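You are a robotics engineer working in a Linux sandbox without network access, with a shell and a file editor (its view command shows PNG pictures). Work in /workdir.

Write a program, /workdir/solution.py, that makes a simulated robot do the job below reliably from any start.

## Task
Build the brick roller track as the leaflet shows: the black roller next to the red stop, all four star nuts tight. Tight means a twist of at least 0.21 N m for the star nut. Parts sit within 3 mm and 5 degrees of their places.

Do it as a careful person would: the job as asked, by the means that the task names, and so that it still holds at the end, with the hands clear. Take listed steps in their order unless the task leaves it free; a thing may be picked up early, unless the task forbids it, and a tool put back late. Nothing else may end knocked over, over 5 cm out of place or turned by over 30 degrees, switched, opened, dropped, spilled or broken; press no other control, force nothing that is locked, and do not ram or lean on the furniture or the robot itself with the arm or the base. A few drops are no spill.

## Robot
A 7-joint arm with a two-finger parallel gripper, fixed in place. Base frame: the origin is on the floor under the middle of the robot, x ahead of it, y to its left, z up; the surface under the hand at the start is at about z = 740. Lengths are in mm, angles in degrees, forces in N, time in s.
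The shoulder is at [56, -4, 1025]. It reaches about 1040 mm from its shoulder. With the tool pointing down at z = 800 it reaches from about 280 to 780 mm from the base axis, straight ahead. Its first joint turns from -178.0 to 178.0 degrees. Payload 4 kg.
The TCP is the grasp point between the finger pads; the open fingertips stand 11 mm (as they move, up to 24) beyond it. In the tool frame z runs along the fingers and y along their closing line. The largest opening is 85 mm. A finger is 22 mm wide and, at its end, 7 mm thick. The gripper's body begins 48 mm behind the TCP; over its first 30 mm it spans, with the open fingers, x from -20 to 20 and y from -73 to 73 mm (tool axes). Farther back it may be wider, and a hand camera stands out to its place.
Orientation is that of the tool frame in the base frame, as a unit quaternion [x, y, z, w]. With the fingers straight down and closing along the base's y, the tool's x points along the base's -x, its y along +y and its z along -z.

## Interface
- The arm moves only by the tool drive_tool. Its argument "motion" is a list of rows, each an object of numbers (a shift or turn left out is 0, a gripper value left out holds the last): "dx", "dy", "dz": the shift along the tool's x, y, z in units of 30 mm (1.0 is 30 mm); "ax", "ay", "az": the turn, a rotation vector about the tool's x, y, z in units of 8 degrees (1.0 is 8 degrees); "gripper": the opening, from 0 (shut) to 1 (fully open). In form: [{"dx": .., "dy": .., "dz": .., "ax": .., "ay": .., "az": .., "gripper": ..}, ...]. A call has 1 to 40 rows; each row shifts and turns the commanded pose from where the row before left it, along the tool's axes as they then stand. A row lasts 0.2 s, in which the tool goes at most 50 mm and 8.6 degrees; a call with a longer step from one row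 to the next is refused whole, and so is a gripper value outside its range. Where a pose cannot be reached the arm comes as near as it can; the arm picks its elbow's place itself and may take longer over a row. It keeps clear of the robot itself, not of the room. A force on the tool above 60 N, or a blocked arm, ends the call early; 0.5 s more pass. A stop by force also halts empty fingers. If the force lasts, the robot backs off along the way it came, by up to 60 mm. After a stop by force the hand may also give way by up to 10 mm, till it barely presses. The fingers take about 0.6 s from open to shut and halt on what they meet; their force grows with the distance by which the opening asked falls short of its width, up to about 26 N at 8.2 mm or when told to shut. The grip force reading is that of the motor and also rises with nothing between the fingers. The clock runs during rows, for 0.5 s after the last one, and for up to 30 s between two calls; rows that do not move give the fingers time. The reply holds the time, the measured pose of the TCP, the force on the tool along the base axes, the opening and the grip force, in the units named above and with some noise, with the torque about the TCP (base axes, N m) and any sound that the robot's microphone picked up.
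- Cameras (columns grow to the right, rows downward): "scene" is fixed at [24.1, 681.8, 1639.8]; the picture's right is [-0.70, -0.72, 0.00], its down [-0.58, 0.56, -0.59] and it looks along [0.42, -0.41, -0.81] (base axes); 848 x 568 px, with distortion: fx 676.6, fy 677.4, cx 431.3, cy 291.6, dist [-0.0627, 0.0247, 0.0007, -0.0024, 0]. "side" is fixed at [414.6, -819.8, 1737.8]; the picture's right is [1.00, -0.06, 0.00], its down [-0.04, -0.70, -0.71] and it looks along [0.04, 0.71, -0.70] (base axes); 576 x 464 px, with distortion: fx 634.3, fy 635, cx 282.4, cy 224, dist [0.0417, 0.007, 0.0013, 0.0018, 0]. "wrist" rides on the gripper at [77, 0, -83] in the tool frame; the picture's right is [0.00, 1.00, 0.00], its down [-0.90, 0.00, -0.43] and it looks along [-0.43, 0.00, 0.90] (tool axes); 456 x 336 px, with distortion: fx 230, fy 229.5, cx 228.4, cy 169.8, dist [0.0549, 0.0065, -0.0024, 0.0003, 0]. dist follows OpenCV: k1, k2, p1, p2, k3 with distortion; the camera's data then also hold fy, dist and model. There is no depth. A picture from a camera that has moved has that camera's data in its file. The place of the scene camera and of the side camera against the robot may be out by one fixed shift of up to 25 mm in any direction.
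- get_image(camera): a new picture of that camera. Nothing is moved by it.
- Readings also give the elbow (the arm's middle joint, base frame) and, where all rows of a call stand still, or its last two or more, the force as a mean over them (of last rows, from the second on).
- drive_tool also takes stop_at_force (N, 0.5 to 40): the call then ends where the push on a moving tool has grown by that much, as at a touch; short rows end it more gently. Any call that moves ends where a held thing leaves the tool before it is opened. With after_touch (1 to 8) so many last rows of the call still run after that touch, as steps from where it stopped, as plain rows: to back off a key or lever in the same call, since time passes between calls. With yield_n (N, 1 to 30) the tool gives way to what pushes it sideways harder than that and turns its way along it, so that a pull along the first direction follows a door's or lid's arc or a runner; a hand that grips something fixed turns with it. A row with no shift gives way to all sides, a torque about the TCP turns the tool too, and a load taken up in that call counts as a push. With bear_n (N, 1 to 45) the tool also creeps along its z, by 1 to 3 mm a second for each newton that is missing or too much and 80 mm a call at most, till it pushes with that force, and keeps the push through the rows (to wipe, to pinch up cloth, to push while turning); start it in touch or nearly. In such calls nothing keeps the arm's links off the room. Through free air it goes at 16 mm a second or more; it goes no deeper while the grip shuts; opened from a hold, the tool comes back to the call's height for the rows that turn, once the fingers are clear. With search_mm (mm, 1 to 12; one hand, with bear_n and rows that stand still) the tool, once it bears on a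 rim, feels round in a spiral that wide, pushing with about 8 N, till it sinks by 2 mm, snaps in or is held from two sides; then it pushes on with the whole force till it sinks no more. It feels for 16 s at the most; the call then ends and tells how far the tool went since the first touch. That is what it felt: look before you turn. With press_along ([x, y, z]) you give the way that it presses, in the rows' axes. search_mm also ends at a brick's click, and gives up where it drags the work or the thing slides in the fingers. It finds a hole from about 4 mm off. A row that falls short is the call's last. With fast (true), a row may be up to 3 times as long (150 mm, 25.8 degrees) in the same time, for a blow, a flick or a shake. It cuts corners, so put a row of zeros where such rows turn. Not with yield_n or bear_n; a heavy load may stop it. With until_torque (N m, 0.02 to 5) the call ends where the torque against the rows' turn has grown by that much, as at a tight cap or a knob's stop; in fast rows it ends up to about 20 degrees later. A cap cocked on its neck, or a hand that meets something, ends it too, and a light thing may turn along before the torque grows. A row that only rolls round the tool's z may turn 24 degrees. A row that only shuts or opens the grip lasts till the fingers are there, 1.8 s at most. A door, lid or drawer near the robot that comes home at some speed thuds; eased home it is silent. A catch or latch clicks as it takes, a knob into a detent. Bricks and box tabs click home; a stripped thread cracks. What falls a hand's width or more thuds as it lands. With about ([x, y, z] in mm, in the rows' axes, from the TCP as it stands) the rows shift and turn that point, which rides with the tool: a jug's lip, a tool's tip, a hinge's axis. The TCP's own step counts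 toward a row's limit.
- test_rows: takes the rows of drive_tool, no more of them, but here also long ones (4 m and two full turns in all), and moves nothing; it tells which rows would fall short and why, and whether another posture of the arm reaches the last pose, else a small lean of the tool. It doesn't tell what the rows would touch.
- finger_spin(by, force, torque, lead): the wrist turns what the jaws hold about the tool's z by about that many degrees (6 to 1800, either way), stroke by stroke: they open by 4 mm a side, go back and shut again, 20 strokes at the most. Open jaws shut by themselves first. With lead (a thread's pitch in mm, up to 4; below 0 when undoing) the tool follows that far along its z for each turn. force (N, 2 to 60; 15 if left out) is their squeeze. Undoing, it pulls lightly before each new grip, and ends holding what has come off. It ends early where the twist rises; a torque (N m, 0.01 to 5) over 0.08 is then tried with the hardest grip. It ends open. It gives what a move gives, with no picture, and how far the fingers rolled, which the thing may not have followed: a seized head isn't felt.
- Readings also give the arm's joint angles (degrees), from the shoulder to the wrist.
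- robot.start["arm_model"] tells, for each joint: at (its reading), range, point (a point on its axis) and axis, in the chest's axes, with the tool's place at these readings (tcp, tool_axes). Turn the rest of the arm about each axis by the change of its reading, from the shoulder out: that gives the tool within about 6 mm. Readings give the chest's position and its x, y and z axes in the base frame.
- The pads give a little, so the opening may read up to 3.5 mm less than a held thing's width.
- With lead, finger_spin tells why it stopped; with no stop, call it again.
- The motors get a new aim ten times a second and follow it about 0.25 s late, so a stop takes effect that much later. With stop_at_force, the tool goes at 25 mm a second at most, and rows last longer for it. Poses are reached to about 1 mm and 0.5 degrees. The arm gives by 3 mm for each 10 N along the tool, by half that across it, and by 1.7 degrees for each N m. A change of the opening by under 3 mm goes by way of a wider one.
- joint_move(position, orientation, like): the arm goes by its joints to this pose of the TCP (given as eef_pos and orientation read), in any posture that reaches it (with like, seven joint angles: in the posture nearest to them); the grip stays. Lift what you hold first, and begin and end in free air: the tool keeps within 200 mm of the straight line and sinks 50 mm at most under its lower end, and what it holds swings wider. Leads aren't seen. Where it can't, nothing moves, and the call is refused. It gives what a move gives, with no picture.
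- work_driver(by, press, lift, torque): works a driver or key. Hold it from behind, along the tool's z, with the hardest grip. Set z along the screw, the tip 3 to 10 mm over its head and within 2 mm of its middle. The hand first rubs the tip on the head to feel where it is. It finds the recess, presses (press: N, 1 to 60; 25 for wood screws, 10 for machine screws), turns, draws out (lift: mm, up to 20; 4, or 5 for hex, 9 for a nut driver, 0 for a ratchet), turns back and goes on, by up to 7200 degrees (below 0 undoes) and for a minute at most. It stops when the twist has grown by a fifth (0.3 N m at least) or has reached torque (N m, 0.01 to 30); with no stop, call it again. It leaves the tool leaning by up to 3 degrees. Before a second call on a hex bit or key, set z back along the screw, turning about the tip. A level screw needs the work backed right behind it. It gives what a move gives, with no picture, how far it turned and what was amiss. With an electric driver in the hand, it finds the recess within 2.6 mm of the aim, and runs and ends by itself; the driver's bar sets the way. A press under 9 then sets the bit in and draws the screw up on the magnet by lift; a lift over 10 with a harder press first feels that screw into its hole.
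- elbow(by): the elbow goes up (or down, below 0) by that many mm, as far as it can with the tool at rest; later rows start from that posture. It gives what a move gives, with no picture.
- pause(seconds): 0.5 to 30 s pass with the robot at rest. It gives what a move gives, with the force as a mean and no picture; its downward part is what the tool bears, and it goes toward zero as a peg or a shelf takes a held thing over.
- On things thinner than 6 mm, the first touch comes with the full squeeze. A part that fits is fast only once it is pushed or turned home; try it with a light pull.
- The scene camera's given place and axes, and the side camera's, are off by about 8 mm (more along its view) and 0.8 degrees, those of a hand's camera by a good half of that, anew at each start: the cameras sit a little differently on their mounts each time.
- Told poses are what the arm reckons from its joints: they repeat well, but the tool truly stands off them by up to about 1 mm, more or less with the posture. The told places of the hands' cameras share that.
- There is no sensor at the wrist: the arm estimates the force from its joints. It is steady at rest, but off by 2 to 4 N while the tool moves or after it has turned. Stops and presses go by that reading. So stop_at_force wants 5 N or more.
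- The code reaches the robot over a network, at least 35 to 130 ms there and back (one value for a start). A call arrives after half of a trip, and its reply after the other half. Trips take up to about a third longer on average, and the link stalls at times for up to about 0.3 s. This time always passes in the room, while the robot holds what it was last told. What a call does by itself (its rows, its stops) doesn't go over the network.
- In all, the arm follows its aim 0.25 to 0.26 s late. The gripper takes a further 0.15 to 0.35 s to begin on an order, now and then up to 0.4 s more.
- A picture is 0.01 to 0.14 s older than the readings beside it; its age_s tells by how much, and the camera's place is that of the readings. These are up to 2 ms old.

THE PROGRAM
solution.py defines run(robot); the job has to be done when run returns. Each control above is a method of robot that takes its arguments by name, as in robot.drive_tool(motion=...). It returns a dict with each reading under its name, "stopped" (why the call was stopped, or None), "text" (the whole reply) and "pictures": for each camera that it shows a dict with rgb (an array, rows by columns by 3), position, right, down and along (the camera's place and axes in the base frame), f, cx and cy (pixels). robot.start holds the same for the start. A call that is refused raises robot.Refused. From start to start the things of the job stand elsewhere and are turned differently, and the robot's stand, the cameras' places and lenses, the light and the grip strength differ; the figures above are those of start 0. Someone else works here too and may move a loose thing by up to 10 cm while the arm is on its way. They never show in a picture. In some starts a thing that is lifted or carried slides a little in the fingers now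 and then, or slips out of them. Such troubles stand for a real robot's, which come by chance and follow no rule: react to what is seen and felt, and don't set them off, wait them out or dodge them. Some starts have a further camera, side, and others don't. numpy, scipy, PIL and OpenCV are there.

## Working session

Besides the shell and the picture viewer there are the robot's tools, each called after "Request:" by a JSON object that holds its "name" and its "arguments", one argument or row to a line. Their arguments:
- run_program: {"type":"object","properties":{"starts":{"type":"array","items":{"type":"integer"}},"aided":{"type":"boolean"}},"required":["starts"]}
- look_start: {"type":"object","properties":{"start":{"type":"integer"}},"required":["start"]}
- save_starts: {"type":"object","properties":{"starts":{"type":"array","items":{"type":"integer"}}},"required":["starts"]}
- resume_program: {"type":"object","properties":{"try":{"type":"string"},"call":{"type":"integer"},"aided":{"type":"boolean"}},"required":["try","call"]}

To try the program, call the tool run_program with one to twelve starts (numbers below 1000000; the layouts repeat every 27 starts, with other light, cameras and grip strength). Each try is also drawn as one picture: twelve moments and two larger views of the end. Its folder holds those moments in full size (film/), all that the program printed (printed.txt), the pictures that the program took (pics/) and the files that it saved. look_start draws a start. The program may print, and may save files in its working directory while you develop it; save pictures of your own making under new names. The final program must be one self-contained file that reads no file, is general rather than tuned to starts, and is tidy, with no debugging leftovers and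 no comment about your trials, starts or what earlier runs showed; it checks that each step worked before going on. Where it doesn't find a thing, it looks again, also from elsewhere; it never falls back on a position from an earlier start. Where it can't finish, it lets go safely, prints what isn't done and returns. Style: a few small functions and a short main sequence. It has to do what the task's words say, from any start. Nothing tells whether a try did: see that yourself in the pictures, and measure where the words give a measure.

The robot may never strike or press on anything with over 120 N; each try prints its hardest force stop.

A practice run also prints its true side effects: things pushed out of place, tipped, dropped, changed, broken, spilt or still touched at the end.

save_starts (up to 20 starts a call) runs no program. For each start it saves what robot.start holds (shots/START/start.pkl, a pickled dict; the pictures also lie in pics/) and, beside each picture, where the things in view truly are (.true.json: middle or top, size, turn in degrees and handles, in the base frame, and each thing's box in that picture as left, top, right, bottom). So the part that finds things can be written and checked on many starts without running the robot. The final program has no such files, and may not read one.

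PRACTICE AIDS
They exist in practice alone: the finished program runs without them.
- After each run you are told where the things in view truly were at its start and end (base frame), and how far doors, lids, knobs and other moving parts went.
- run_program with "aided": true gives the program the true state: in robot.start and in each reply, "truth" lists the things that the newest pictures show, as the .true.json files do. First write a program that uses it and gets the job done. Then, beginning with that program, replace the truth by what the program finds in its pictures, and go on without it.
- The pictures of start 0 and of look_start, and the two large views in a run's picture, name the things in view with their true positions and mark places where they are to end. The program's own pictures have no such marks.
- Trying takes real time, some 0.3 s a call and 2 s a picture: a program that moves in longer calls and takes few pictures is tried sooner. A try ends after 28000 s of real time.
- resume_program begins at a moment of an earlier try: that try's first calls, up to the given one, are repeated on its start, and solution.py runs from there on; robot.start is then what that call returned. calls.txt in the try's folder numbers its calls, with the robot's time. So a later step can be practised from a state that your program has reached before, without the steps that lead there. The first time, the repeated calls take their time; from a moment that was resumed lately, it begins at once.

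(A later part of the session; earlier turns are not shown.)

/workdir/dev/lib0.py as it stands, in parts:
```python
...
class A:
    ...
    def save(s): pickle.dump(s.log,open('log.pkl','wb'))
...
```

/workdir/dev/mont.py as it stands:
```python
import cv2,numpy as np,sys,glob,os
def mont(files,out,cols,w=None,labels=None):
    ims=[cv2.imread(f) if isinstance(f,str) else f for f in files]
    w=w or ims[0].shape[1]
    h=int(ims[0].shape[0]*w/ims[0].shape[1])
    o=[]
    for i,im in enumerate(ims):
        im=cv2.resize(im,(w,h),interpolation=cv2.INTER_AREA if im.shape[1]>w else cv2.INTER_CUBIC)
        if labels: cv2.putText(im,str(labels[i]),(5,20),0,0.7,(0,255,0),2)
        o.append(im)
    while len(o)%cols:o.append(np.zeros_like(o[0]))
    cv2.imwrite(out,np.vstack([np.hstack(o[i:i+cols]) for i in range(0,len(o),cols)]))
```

View /workdir/dev/a.png

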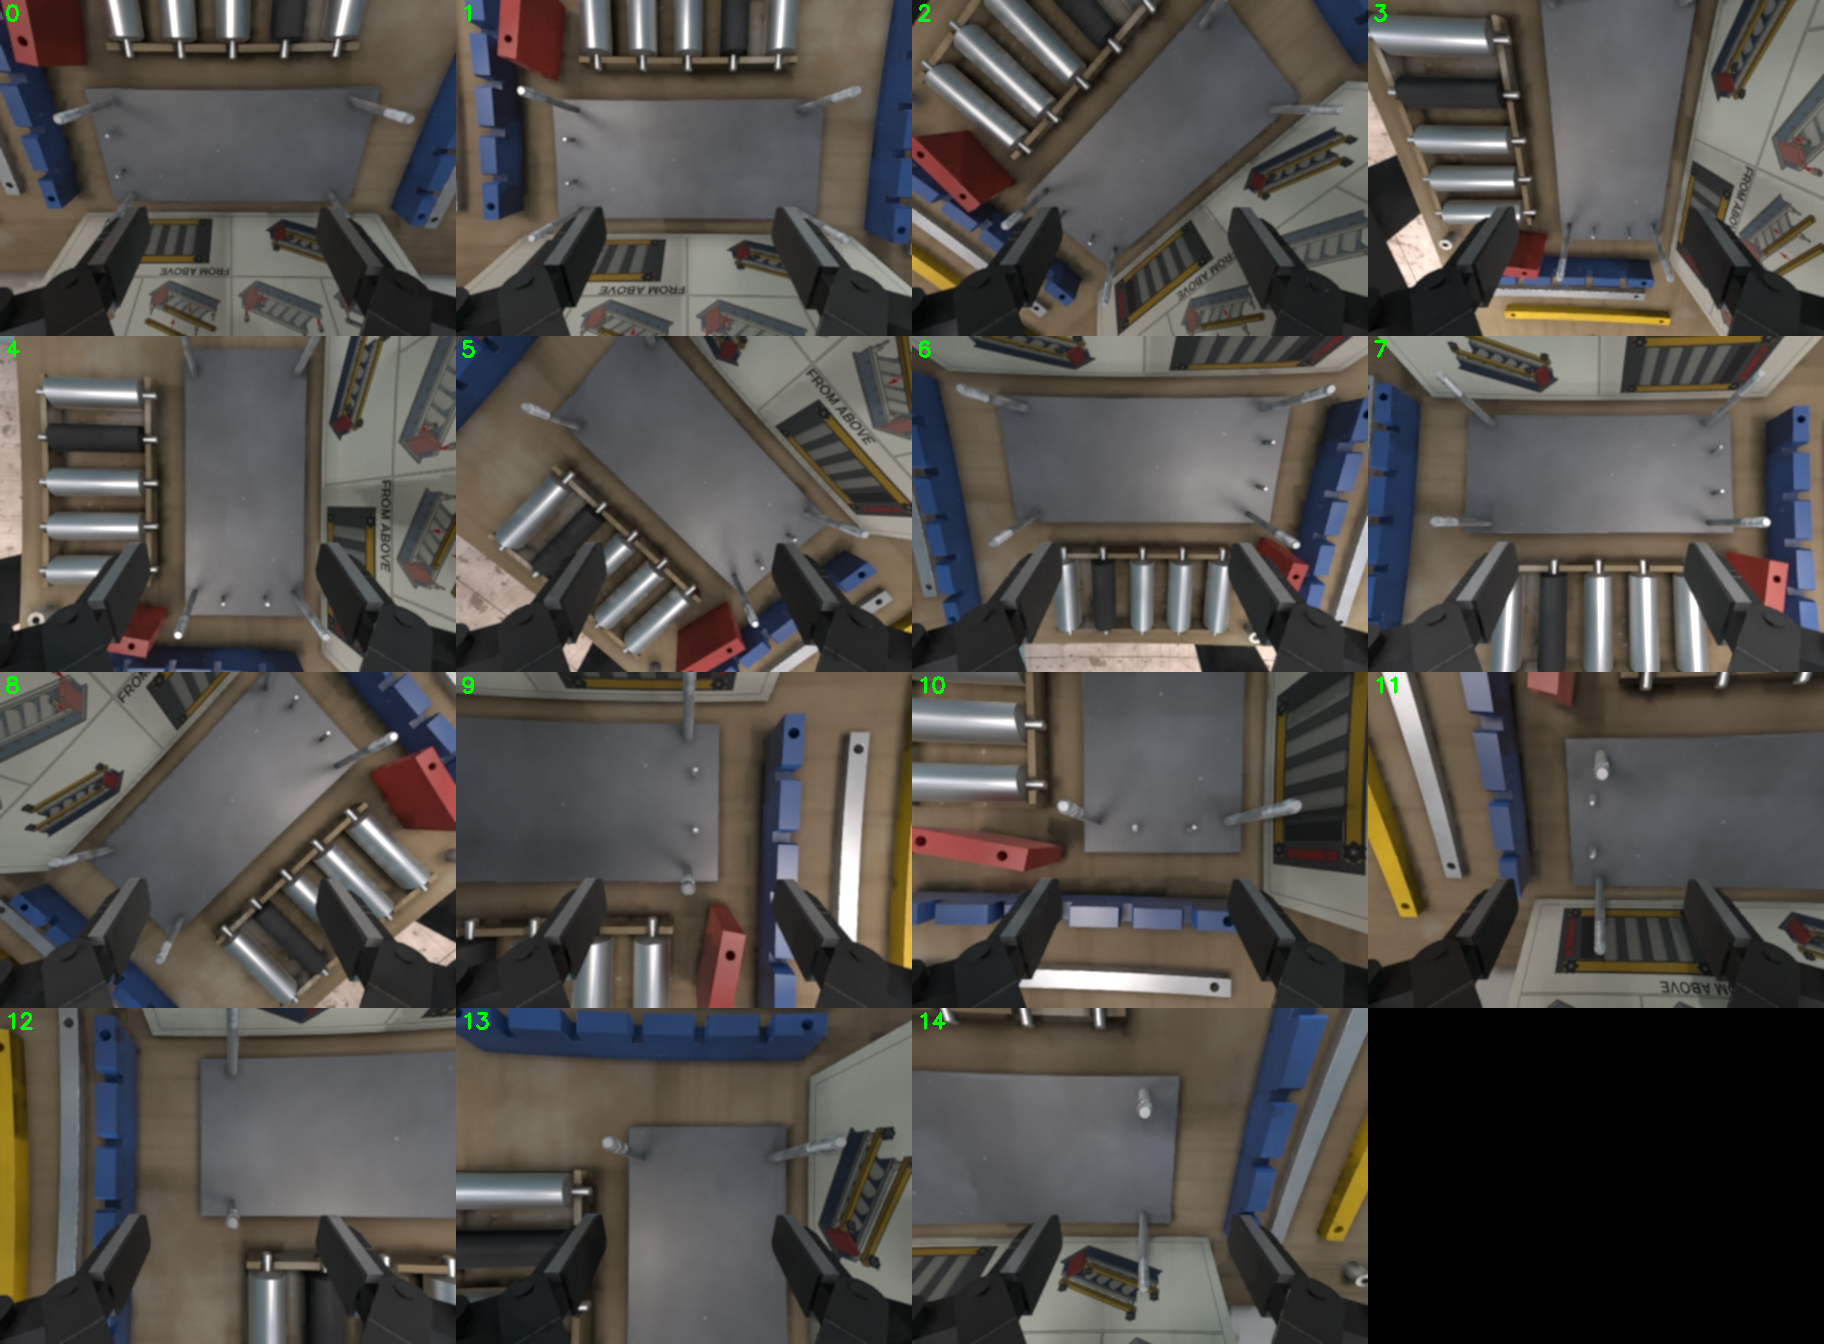

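View /workdir/dev/b.png

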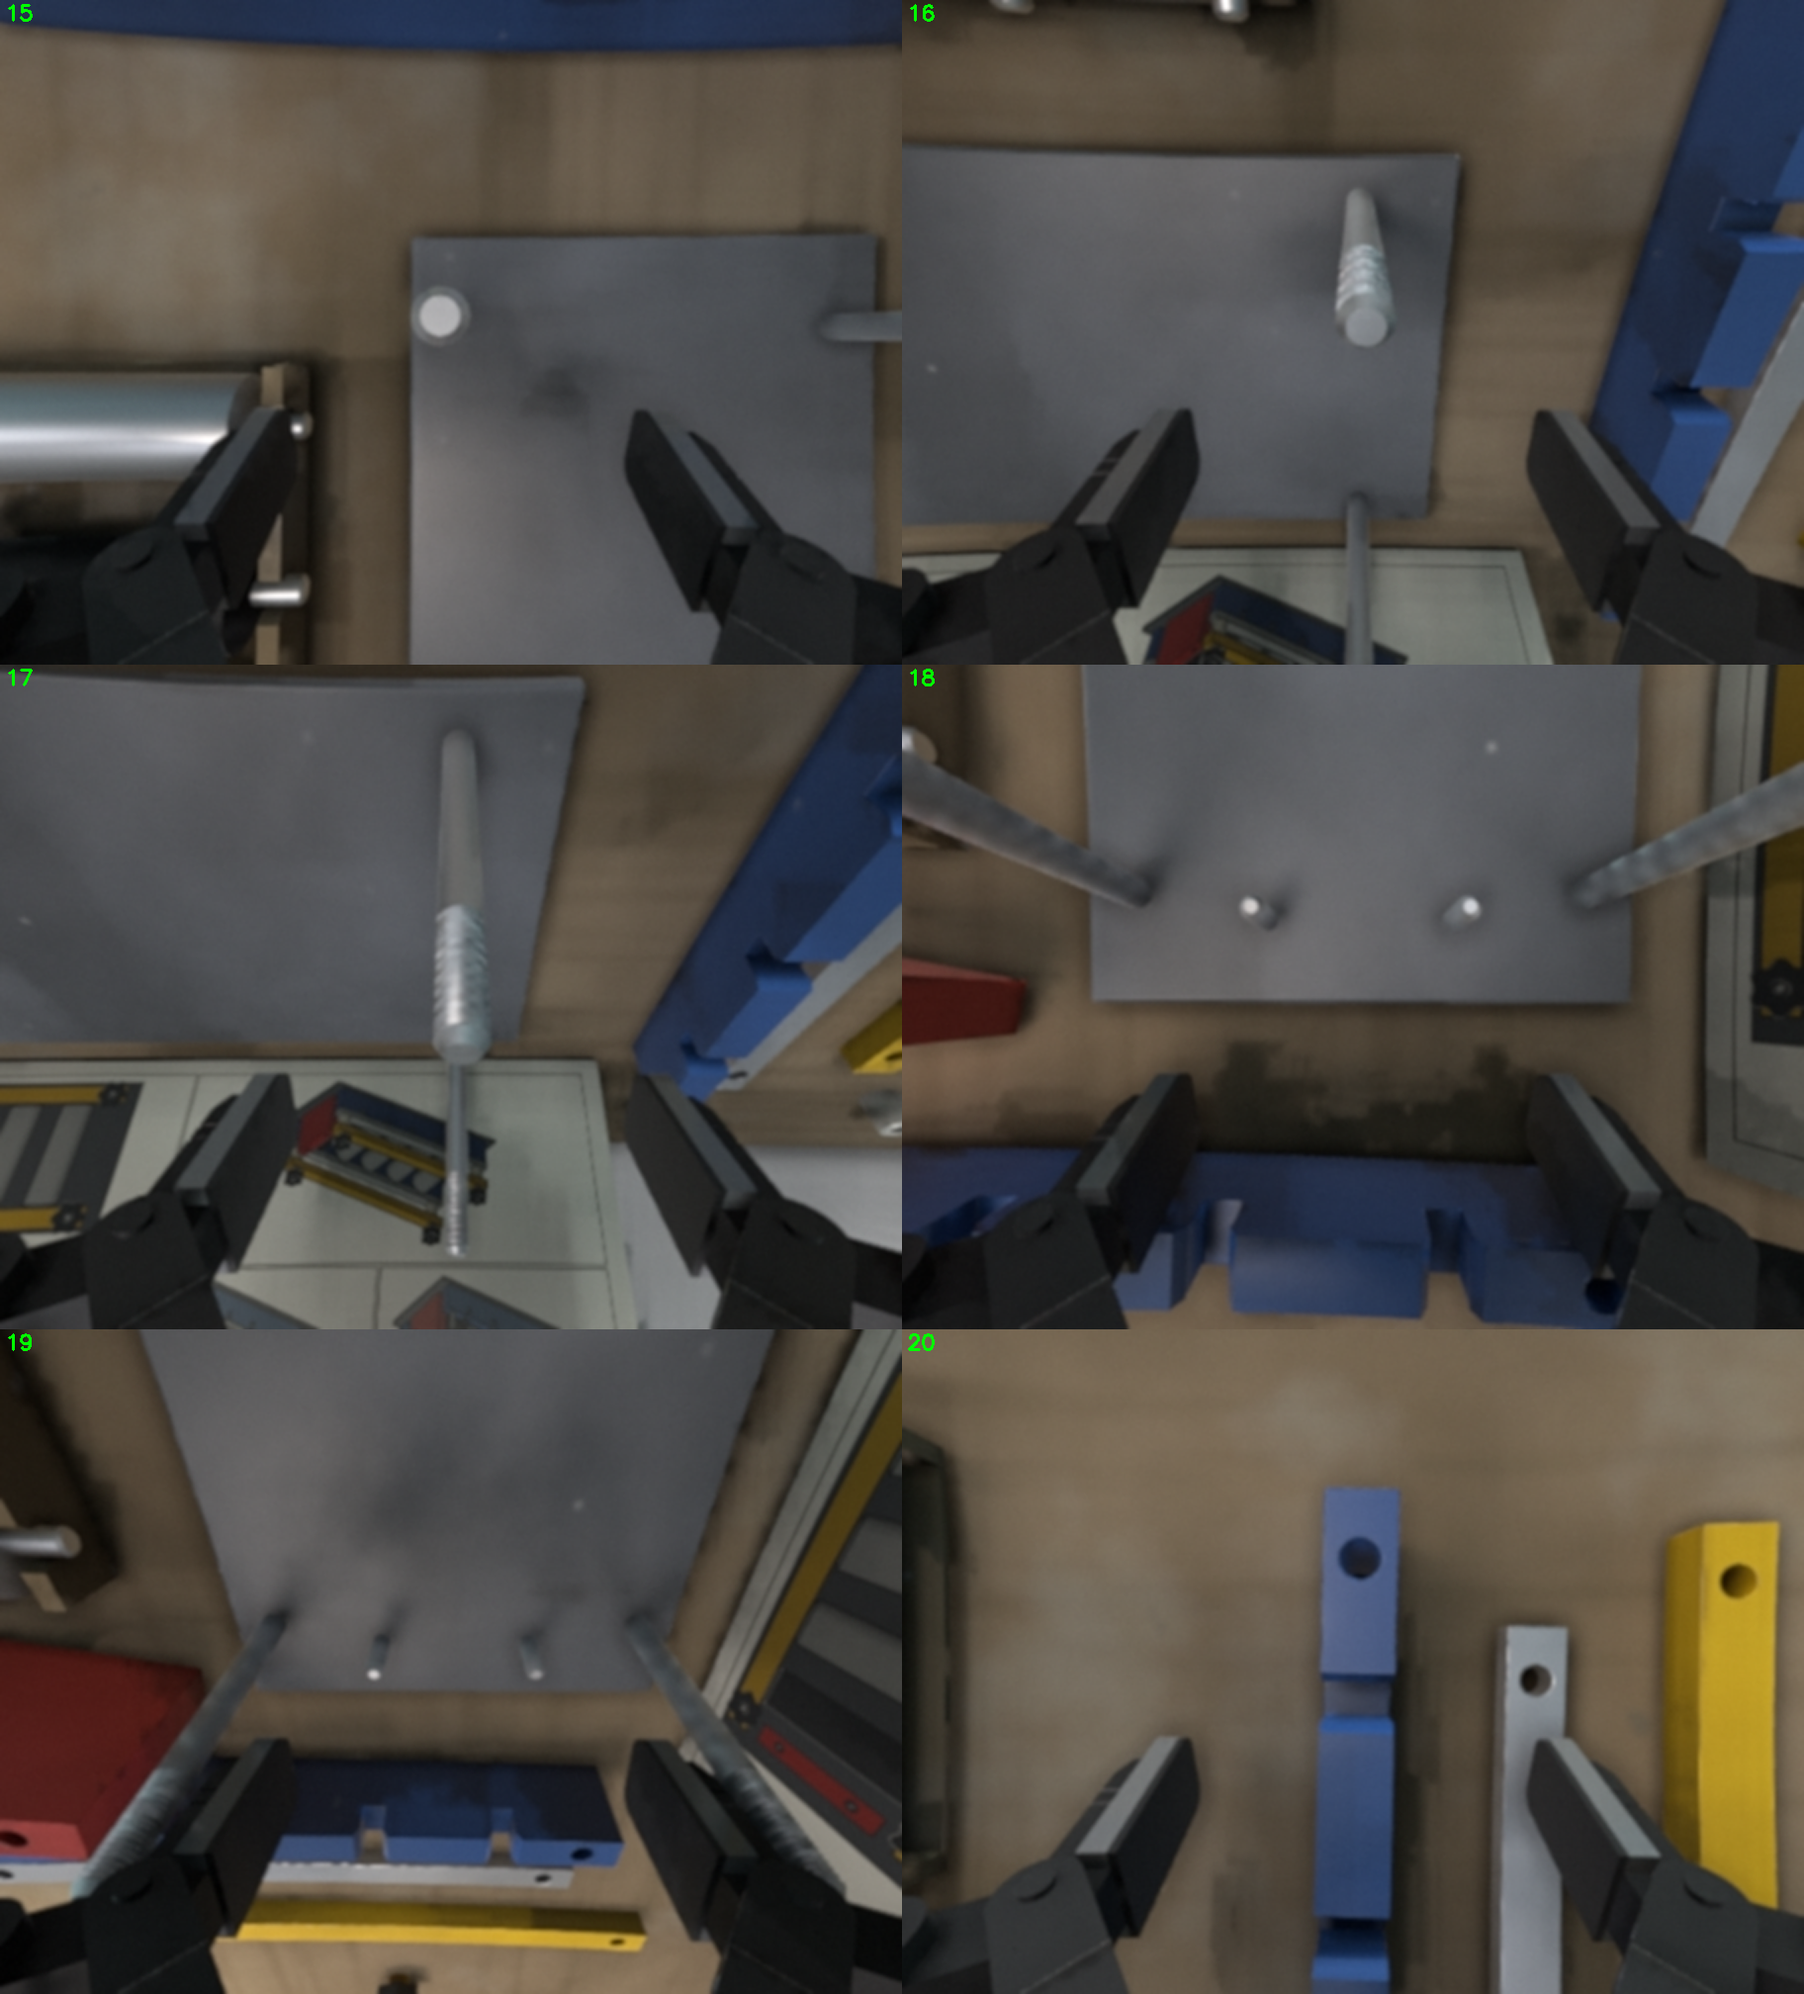

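```bash
cd /workdir; python3 -c "
import sys,glob,pickle;sys.path.insert(0,'dev')
from mont import *
from scipy.spatial.transform import Rotation as Rot
np.set_printoptions(precision=2,suppress=True,linewidth=200)
for i in range(12):
    s=pickle.load(open(f'shots/{i}/start.pkl','rb'));w=s['pictures']['wrist']
    R=Rot.from_quat(s['orientation'])
    print(i,R.inv().apply(w['position']-s['eef_pos']),R.inv().apply([w['right'],w['along']]).ravel().round(4)*100,w['f'],w['fy'],w['cx'],w['cy'],w['dist'],s['width'])
mont([f'shots/{i}/pics/000_wrist.png' for i in range(20)],'dev/a.png',4,456,list(range(20)))
"
```

```text
0 [ 77.4   0.2 -84.6] [ -0.15 100.    -0.02 -43.08  -0.05  90.24] 230.0 229.5 228.4 169.8 [ 0.05  0.01 -0.    0.    0.  ] 85.2
1 [ 76.7   -0.15 -84.1 ] [ -0.   100.     0.07 -42.99  -0.07  90.28] 230.0 229.5 228.4 169.8 [ 0.05  0.01 -0.    0.    0.  ] 85.0
2 [ 76.43   0.47 -84.35] [ -0.08 100.     0.02 -43.29  -0.05  90.15] 230.0 229.5 228.4 169.8 [ 0.05  0.01 -0.    0.    0.  ] 85.3
3 [ 77.07  -0.34 -83.65] [  0.21 100.    -0.09 -43.13   0.16  90.22] 230.0 229.5 228.4 169.8 [ 0.05  0.01 -0.    0.    0.  ] 85.1
4 [ 77.2    0.55 -84.2 ] [ -0.12 100.    -0.04 -43.09  -0.03  90.24] 230.0 229.5 228.4 169.8 [ 0.05  0.01 -0.    0.    0.  ] 85.1
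5 [ 76.9   0.3 -84.4] [ -0.1  100.     0.08 -43.14  -0.1   90.21] 230.0 229.5 228.4 169.8 [ 0.05  0.01 -0.    0.    0.  ] 85.2
6 [ 76.67  -0.02 -84.15] [  0.07 100.    -0.1  -42.96   0.12  90.3 ] 230.0 229.5 228.4 169.8 [ 0.05  0.01 -0.    0.    0.  ] 85.2
7 [ 77.3  -0.3 -84.7] [  0.11 100.    -0.12 -43.06   0.16  90.25] 230.0 229.5 228.4 169.8 [ 0.05  0.01 -0.    0.    0.  ] 85.2
8 [ 77.2    0.35 -84.4 ] [  0.21 100.     0.04 -42.82   0.06  90.37] 230.0 229.5 228.4 169.8 [ 0.05  0.01 -0.    0.    0.  ] 85.2
9 [ 77.2    0.05 -84.3 ] [ -0.04 100.    -0.07 -43.17   0.05  90.2 ] 230.0 229.5 228.4 169.8 [ 0.05  0.01 -0.    0.    0.  ] 85.3
10 [ 76.5  -0.3 -84. ] [  0.04 100.     0.02 -43.07   0.01  90.25] 230.0 229.5 228.4 169.8 [ 0.05  0.01 -0.    0.    0.  ] 85.2
11 [ 75.7   -0.05 -82.8 ] [ -0.08 100.     0.2  -43.08  -0.22  90.24] 230.0 229.5 228.4 169.8 [ 0.05  0.01 -0.    0.    0.  ] 85.3
```

View /workdir/dev/a.png

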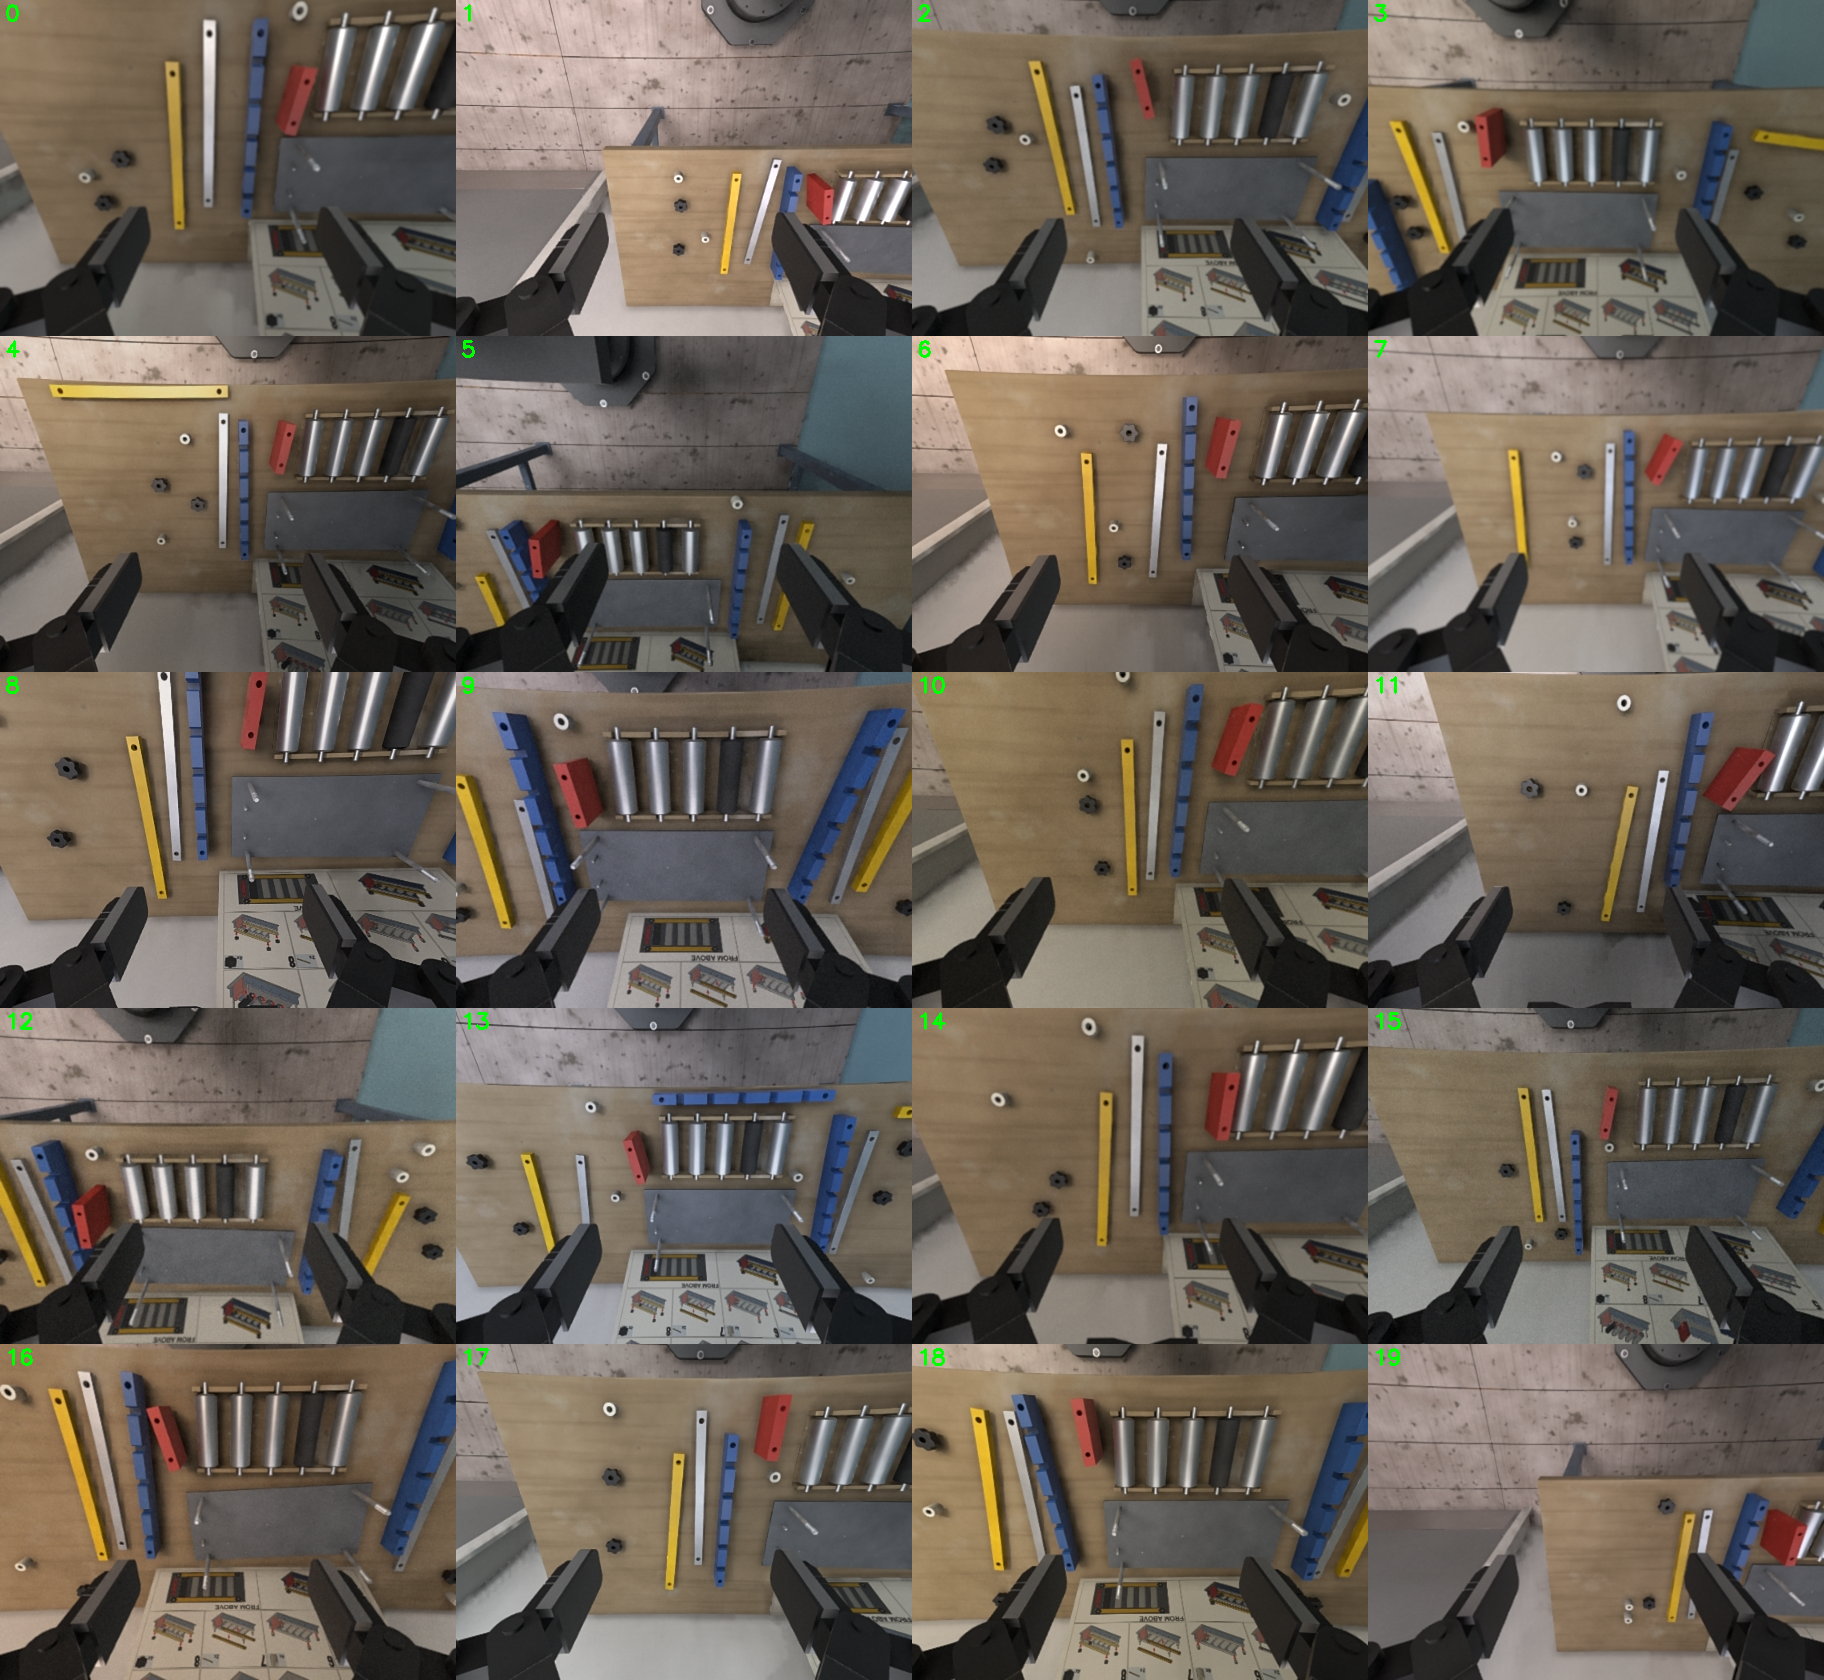

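```bash
cd /workdir; python3 -c "
import sys,glob,pickle;sys.path.insert(0,'dev')
from mont import *
from scipy.spatial.transform import Rotation as Rot
np.set_printoptions(precision=2,suppress=True,linewidth=200)
L=pickle.load(open('runs/006_start0/log.pkl','rb'))
for l in L:
    s=l['read'];w=l['pic']
    R=Rot.from_quat(s['orientation'])
    C=np.array([w['right'],w['down'],w['along']])
    print(R.inv().apply(w['position']-s['eef_pos']),C@(w['position']-s['eef_pos']),R.inv().apply([w['right'],w['along']]).ravel().round(4)*100,s['chest position'],w['age_s'])
"
python3 - <<'E'
import pickle,numpy as np
from scipy.spatial.transform import Rotation as Rot
np.set_printoptions(precision=2,suppress=True,linewidth=200)
L=pickle.load(open('/workdir/runs/006_start0/log.pkl','rb'))
m=pickle.load(open('/workdir/shots/0/start.pkl','rb'))['arm_model']
def fk(q):
    R=np.array(m['tool_axes']).T;p=np.array(m['tcp'])
    for i in range(6,-1,-1):
        r=Rot.from_rotvec(np.array(m['axis'][i])*(q[i]-m['at'][i]),degrees=True).as_matrix()
        p=r@(p-m['point'][i])+m['point'][i];R=r@R
    return p,R
for l in L[::2]:
    s=l['read'];p,R=fk(s['joint angles']);print(p+s['chest position']-s['eef_pos'],(Rot.from_matrix(R)*Rot.from_quat(s['orientation']).inv()).as_rotvec(degrees=True))
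print(fk(np.zeros(7)))
E
```

```text
[ 77.03   0.2  -84.45] [   0.17  -33.35 -109.35] [ -0.08 100.    -0.04 -42.91   0.    90.34] [0.1, 0.0, 1024.7] 0.134
[ 77.76   0.4  -84.24] [   0.43  -33.88 -109.52] [ -0.01 100.    -0.04 -43.08   0.04  90.24] [0.1, 0.0, 1024.7] 0.107
[ 77.79   0.27 -84.49] [   0.14  -33.88 -109.74] [ -0.19 100.01  -0.03 -43.02  -0.05  90.28] [0.1, 0.0, 1024.7] 0.103
[ 77.12  -0.24 -84.59] [  -0.33  -33.16 -109.56] [ -0.03 100.     0.08 -43.08  -0.08  90.25] [0.1, 0.0, 1024.7] 0.131
[ 77.66  -0.5  -84.46] [  -0.57  -33.88 -109.62] [ -0.09 100.     0.   -42.93  -0.04  90.31] [0.1, 0.0, 1024.7] 0.118
[ 77.15  -0.56 -84.43] [  -0.62  -33.25 -109.42] [ -0.07 100.01   0.01 -43.07  -0.04  90.25] [0.1, 0.0, 1024.7] 0.104
[ 76.73  -0.14 -84.58] [  -0.36  -32.95 -109.33] [ -0.24 100.     0.04 -42.96  -0.14  90.3 ] [0.1, 0.0, 1024.7] 0.122
[ 76.84  -0.4  -84.49] [  -0.53  -33.03 -109.33] [ -0.2  100.    -0.02 -43.02  -0.07  90.28] [0.1, 0.0, 1024.7] 0.119
[ 77.06   0.16 -84.52] [   0.12  -33.21 -109.46] [ -0.01 100.     0.04 -43.02  -0.05  90.28] [0.1, 0.0, 1024.7] 0.115
[ 77.25   0.01 -84.42] [  -0.2   -33.52 -109.41] [ -0.15 100.     0.11 -42.93  -0.17  90.32] [0.1, 0.0, 1024.7] 0.134
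[ 77.72  -0.16 -84.19] [  -0.29  -34.03 -109.41] [ -0.23 100.    -0.05 -42.95  -0.05  90.31] [0.1, 0.0, 1024.7] 0.112
[ 77.13   0.29 -84.36] [   0.15  -33.4  -109.31] [ -0.15 100.     0.02 -42.97  -0.09  90.3 ] [0.1, 0.0, 1024.7] 0.117
[ 77.08  -0.2  -84.57] [  -0.37  -33.2  -109.51] [ -0.22 100.     0.   -43.03  -0.1   90.27] [0.1, 0.0, 1024.7] 0.101
[ 77.6   -0.5  -84.48] [  -0.44  -33.87 -109.6 ] [ -0.09 100.    -0.16 -42.89   0.1   90.34] [0.1, 0.0, 1024.7] 0.116
[ 77.4   -0.02 -84.5 ] [  -0.09  -33.53 -109.58] [ -0.09 100.    -0.01 -43.02  -0.01  90.28] [0.1, 0.0, 1024.7] 0.131
[ 77.8   -0.4  -84.33] [  -0.4   -33.93 -109.61] [ -0.04 100.    -0.03 -43.05   0.02  90.26] [0.1, 0.0, 1024.7] 0.109
[ 77.06   0.22 -84.81] [   0.12  -33.23 -109.67] [ -0.16 100.    -0.02 -42.9   -0.06  90.33] [0.1, 0.0, 1024.7] 0.127
[ 76.42   0.35 -84.87] [   0.3   -32.32 -109.54] [ -0.   100.     0.06 -43.14  -0.05  90.21] [0.1, 0.0, 1024.7] 0.115
[ 77.88  -0.3  -84.4 ] [  -0.29  -33.82 -109.75] [ -0.04 100.    -0.05 -43.16   0.02  90.21] [0.1, 0.0, 1024.7] 0.126
[ 76.87  -0.43 -84.8 ] [  -0.35  -33.13 -109.56] [  0.08 100.    -0.03 -42.84   0.06  90.37] [-0.4, -0.1, 1024.7] 0.112
[ 77.66   0.4  -84.12] [   0.47  -33.93 -109.35] [  0.01 100.    -0.07 -43.02   0.06  90.28] [0.1, 0.0, 1024.7] 0.127
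[ 77.63   0.2  -84.32] [   0.22  -33.77 -109.53] [ -0.09 100.    -0.11 -43.05   0.07  90.27] [0.1, 0.0, 1024.7] 0.121
[ 76.76  -0.42 -84.69] [  -0.62  -32.85 -109.49] [ -0.16 100.     0.1  -43.04  -0.15  90.27] [0.1, 0.0, 1024.7] 0.121
[ 77.87   0.01 -84.3 ] [   0.13  -34.14 -109.56] [  0.01 100.    -0.13 -42.93   0.12  90.31] [-0.1, -0.2, 1024.7] 0.129
[ 77.74   0.21 -84.53] [   0.03  -33.89 -109.73] [ -0.21 100.01   0.03 -42.95  -0.12  90.31] [-0.1, -0.2, 1024.7] 0.111
[ 77.54   0.14 -84.46] [   0.3   -33.71 -109.57] [ -0.02 100.    -0.2  -42.98   0.17  90.29] [0.1, 0.0, 1024.7] 0.106
[ 76.74   0.06 -84.46] [  -0.05  -32.9  -109.27] [ -0.12 100.     0.02 -43.05  -0.07  90.26] [0.1, 0.0, 1024.7] 0.127
[ 77.89   0.25 -84.01] [   0.19  -34.01 -109.39] [ -0.09 100.    -0.01 -43.16  -0.03  90.2 ] [0.1, 0.0, 1024.7] 0.131
[ 77.82   0.13 -84.54] [  -0.03  -33.83 -109.82] [ -0.06  99.99   0.13 -43.07  -0.14  90.25] [0.1, 0.0, 1024.7] 0.124
[ 76.33   0.37 -84.49] [   0.18  -32.54 -109.12] [ -0.17 100.     0.08 -43.04  -0.14  90.27] [0.1, 0.0, 1024.7] 0.106
[ 76.29   0.57 -84.68] [   0.32  -32.37 -109.29] [ -0.26 100.     0.07 -43.09  -0.16  90.24] [0.1, 0.0, 1024.7] 0.122
[-0.09  0.47 -0.16] [0.05 0.09 0.  ]
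[0.49 0.71 0.29] [ 0.05 -0.07 -0.06]
[ 0.07 -0.02  0.15] [ 0.06 -0.05  0.03]
[0.18 0.21 0.06] [ 0.1  -0.1  -0.11]
[-0.13 -0.37 -0.06] [-0.02 -0.05 -0.01]
[ 0.27 -0.15 -0.15] [ 0.03 -0.01 -0.1 ]
[-0.22  0.26  0.07] [ 0.08 -0.   -0.1 ]
[ 0.13  0.31 -0.71] [ 0.02  0.01 -0.03]
[-0.01 -0.02  0.26] [0.02 0.1  0.01]
[ 0.11 -0.05  0.21] [-0.09  0.04 -0.02]
[-0.44  0.46 -0.17] [0.05 0.05 0.12]
[ 0.12 -0.2  -0.08] [-0.    0.04 -0.07]
[ 0.16 -0.23 -0.31] [-0.1   0.05 -0.08]
[ 0.09  0.21 -0.09] [ 0.01 -0.1   0.05]
[-0.27 -0.24 -0.  ] [-0.    0.12  0.03]
[0.32 0.34 0.14] [ 0.12 -0.   -0.01]
(array([  60.2 ,    1.26, 1044.64]), array([[-1.,  0., -0.],
       [-0., -1.,  0.],
       [-0.,  0.,  1.]]))
```

```bash
cd /workdir; cat > dev/geo.py <<'E'
import numpy as np, cv2, pickle
from scipy.spatial.transform import Rotation as Rot
from scipy.optimize import least_squares
np.set_printoptions(precision=2,suppress=True,linewidth=200)
def T(p=(0,0,0),rv=(0,0,0)):
    M=np.eye(4);M[:3,:3]=Rot.from_rotvec(rv,degrees=True).as_matrix();M[:3,3]=p;return M
def ap(M,p): return np.asarray(p)@M[:3,:3].T+M[:3,3]
MOUNT=np.eye(4);MOUNT[:3,:3]=np.array([[0,1,0],[-.9027,0,-.4303],[-.4303,0,.9027]]).T;MOUNT[:3,3]=[77.2,0,-84.4]
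class V:
    def __init__(s,l):
        w=l['pic'];s.w=w;s.rgb=w['rgb'].astype(np.float32);s.read=l['read']
        s.told=np.eye(4);s.told[:3,:3]=Rot.from_matrix(np.array([w['right'],w['down'],w['along']]).T).as_matrix();s.told[:3,3]=w['position']
        s.tool=s.told@np.linalg.inv(MOUNT)
        s.tool2=s.tool.copy();s.tool2[:3,3]=s.read['eef_pos']
        s.cam=s.told
    def px(s,p,cam=None):
        cam=s.cam if cam is None else cam
        q=(np.asarray(p,float)-cam[:3,3])@cam[:3,:3];z=np.maximum(q[...,2],1);x=q[...,0]/z;y=q[...,1]/z
        k1,k2,p1,p2,k3=s.w['dist'];r=x*x+y*y;d=1+k1*r+k2*r*r
        return np.stack([s.w['f']*(x*d+2*p1*x*y+p2*(r+2*x*x))+s.w['cx'],s.w['fy']*(y*d+p1*(r+2*y*y)+2*p2*x*y)+s.w['cy']],-1)
    def ortho(s,M,xr,yr,res=0.25):
        X,Y=np.meshgrid(np.arange(*xr,res),np.arange(*yr,res));uv=s.px(ap(M,np.stack([X,Y,0*X],-1))).astype(np.float32)
        return cv2.remap(s.rgb,uv[...,0],uv[...,1],cv2.INTER_CUBIC)
def circle(c,r,n=24):
    a=np.arange(n)*2*np.pi/n;return np.c_[c[0]+r*np.cos(a),c[1]+r*np.sin(a),0*a+c[2]],np.c_[-np.sin(a),np.cos(a),0*a]
def line(a,b,n):
    a,b=np.array(a,float),np.array(b,float);t=(np.arange(n)+.5)/n;return a+t[:,None]*(b-a),np.tile((b-a)/np.linalg.norm(b-a),(n,1))
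def rect(l,w,z,step=6):
    c=[(l/2,-w/2,z),(l/2,w/2,z),(-l/2,w/2,z),(-l/2,-w/2,z)]
    return cat([line(c[i],c[(i+1)%4],int(max(2,(w if i%2==0 else l)/step))) for i in range(4)])
def cat(L): return np.vstack([l[0] for l in L]),np.vstack([l[1] for l in L])
FING=np.array([(0,335),(0,270),(80,260),(125,195),(160,195),(160,245),(120,335)]),np.array([(455,335),(455,270),(390,260),(340,195),(305,195),(305,245),(350,335)])
MASK=np.ones((336,456),np.uint8);cv2.fillPoly(MASK,FING,0)
def edges(v,p,t,R,ch=None):
    uv=v.px(p);d=v.px(p+.1*t)-uv;d/=np.linalg.norm(d,axis=1,keepdims=True)+1e-9;n=np.c_[-d[:,1],d[:,0]]
    s=np.arange(-R-1,R+1.01,.5);g=(uv[:,None]+s[None,:,None]*n[:,None]).astype(np.float32)
    pr=sum(cv2.remap(v.rgb,(g[...,0]+k*d[:,:1]).astype(np.float32),(g[...,1]+k*d[:,1:]).astype(np.float32),cv2.INTER_CUBIC) for k in(-.7,0,.7))/3
    gr=pr[:,3:]-pr[:,:-3];s=(s[3:]+s[:-3])/2
    m=np.linalg.norm(gr,axis=2) if ch is None else gr@np.array(ch)
    k=np.argmax(m*np.exp(-.5*(s/R)**2),1);ok=(k>0)&(k<len(s)-1);k=np.clip(k,1,len(s)-2);i=np.arange(len(k))
    a,b,c=m[i,k-1],m[i,k],m[i,k+1];o=s[k]+.5*np.clip(.5*(a-c)/np.minimum(a-2*b+c,-1e-6),-1,1)
    ok&=(uv[:,0]>R+2)&(uv[:,0]<453-R)&(uv[:,1]>R+2)&(uv[:,1]<333-R)&(b>3)
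    u=np.clip(uv,0,[455,335]).astype(int);ok&=MASK[u[:,1],u[:,0]]>0
    return uv+o[:,None]*n,n,ok,b
def draw(v,P,k=2,found=None):
    im=cv2.resize(v.rgb[:,:,::-1],None,fx=k,fy=k,interpolation=cv2.INTER_CUBIC).clip(0,255).astype(np.uint8)
    for u in v.px(P):
        if abs(u).max()<1e4: cv2.circle(im,tuple(np.round(((u+.5)*k-.5)*8).astype(int).tolist()),6,(0,255,0),-1,cv2.LINE_AA,3)
    for u in ([] if found is None else found): cv2.circle(im,tuple(np.round(((u+.5)*k-.5)*8).astype(int).tolist()),6,(0,0,255),-1,cv2.LINE_AA,3)
    return im
E
cat > dev/ba1.py <<'E'
from geo import *
from mont import mont
import sys
L=pickle.load(open('/workdir/runs/006_start0/log.pkl','rb'))
Vs=[V(l) for l in L[:19]]
names='cx cy cz rx ry rz bx by byaw ztop L W sx sy sz tipr px py pz pr'.split()
x=np.array([0,0,0,0,0,0,578,250,-90,746,330,150,135,58,843,2.8,142,28,762,2.])
def model(x):
    B=T((x[6],x[7],0),(0,0,x[8]))
    parts=[(rect(x[10],x[11],x[9]),(1,0,-1)),(cat([circle((a*x[12],b*x[13],x[14]),x[15],12) for a in(1,-1) for b in (1,-1)]),(-.58,-.58,-.58)),(cat([circle((x[16],b*x[17],x[18]),x[19],10) for b in (1,-1)]),(-.58,-.58,-.58))]
    return [(ap(B,p),t@B[:3,:3].T,c) for (p,t),c in parts]
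for src in ('tool','tool2'):
  for it,R in enumerate([10,8,5,4,3,3,2,2,2]):
    obs=[]
    for v in Vs:
        v.cam=getattr(v,src)@T(x[:3],x[3:6])@MOUNT
        obs.append([edges(v,p,t,R if j==0 else min(R,3),c) for j,(p,t,c) in enumerate(model(x))])
    free=list(range(10)) if it<3 else list(range(20))
    def res(y,split=False):
        z=x.copy();z[free]=y;M=model(z);out=[]
        for v,o in zip(Vs,obs):
            cam=getattr(v,src)@T(z[:3],z[3:6])@MOUNT
            out.append([(((v.px(p,cam)-e[0])*e[1]).sum(1))[e[2]] for j,((p,t,c),e) in enumerate(zip(M,o)) if it>=3 or j==0])
        return out if split else np.concatenate([np.concatenate(o) for o in out])
    r=least_squares(res,x[free],loss='cauchy',f_scale=R/5);x[free]=r.x
  print(src,dict(zip(names,x.round(2).tolist())),np.median(abs(r.fun)))
  print(np.array([[np.median(abs(q)) if len(q) else 0 for q in o] for o in res(r.x,True)]).T)
np.save('/workdir/dev/ba1.npy',x)
mont([draw(Vs[i],np.vstack([m[0] for m in model(x)])) for i in (1,6,10,15,17,18)],'/workdir/dev/a.png',2)
E
cd dev; time python3 ba1.py
```

```text
tool {'cx': -3.37, 'cy': -1.99, 'cz': -0.25, 'rx': 0.31, 'ry': 0.01, 'rz': -0.08, 'bx': 577.4, 'by': 250.35, 'byaw': -89.99, 'ztop': 748.11, 'L': 330.64, 'W': 150.89, 'sx': 134.9, 'sy': 61.88, 'sz': 844.31, 'tipr': 2.71, 'px': 141.94, 'py': 25.96, 'pz': 769.08, 'pr': 1.82} 0.20062304749908946
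[[0.19 0.18 0.24 0.21 0.21 0.2  0.19 0.23 0.18 0.22 0.21 0.19 0.18 0.2  0.17 0.18 0.36 0.42 0.23]
 [0.17 0.28 0.35 0.12 0.24 0.16 0.26 0.44 0.26 0.68 0.21 0.11 0.1  0.35 0.16 0.33 0.36 0.92 0.  ]
 [0.12 0.1  0.3  0.36 0.07 0.1  0.13 0.12 0.15 0.18 0.13 0.16 0.   0.   0.   0.   0.   0.   0.18]]
tool2 {'cx': -3.7, 'cy': -2.07, 'cz': 1.09, 'rx': 0.29, 'ry': 0.01, 'rz': -0.05, 'bx': 577.78, 'by': 250.04, 'byaw': -90.02, 'ztop': 746.55, 'L': 330.69, 'W': 150.97, 'sx': 134.97, 'sy': 61.93, 'sz': 842.77, 'tipr': 2.69, 'px': 141.9, 'py': 25.94, 'pz': 767.75, 'pr': 1.81} 0.19813129468859045
[[0.19 0.17 0.2  0.22 0.2  0.18 0.19 0.17 0.18 0.23 0.2  0.2  0.18 0.2  0.18 0.18 0.32 0.24 0.36]
 [0.15 0.26 0.43 0.29 0.18 0.23 0.24 0.48 0.25 0.64 0.18 0.27 0.15 0.29 0.19 0.27 0.22 0.72 0.  ]
 [0.12 0.06 0.23 0.35 0.11 0.05 0.13 0.16 0.18 0.16 0.15 0.15 0.   0.   0.   0.   0.   0.   0.24]]
real	0m5.054s
user	0m9.248s
sys	0m0.175s
```

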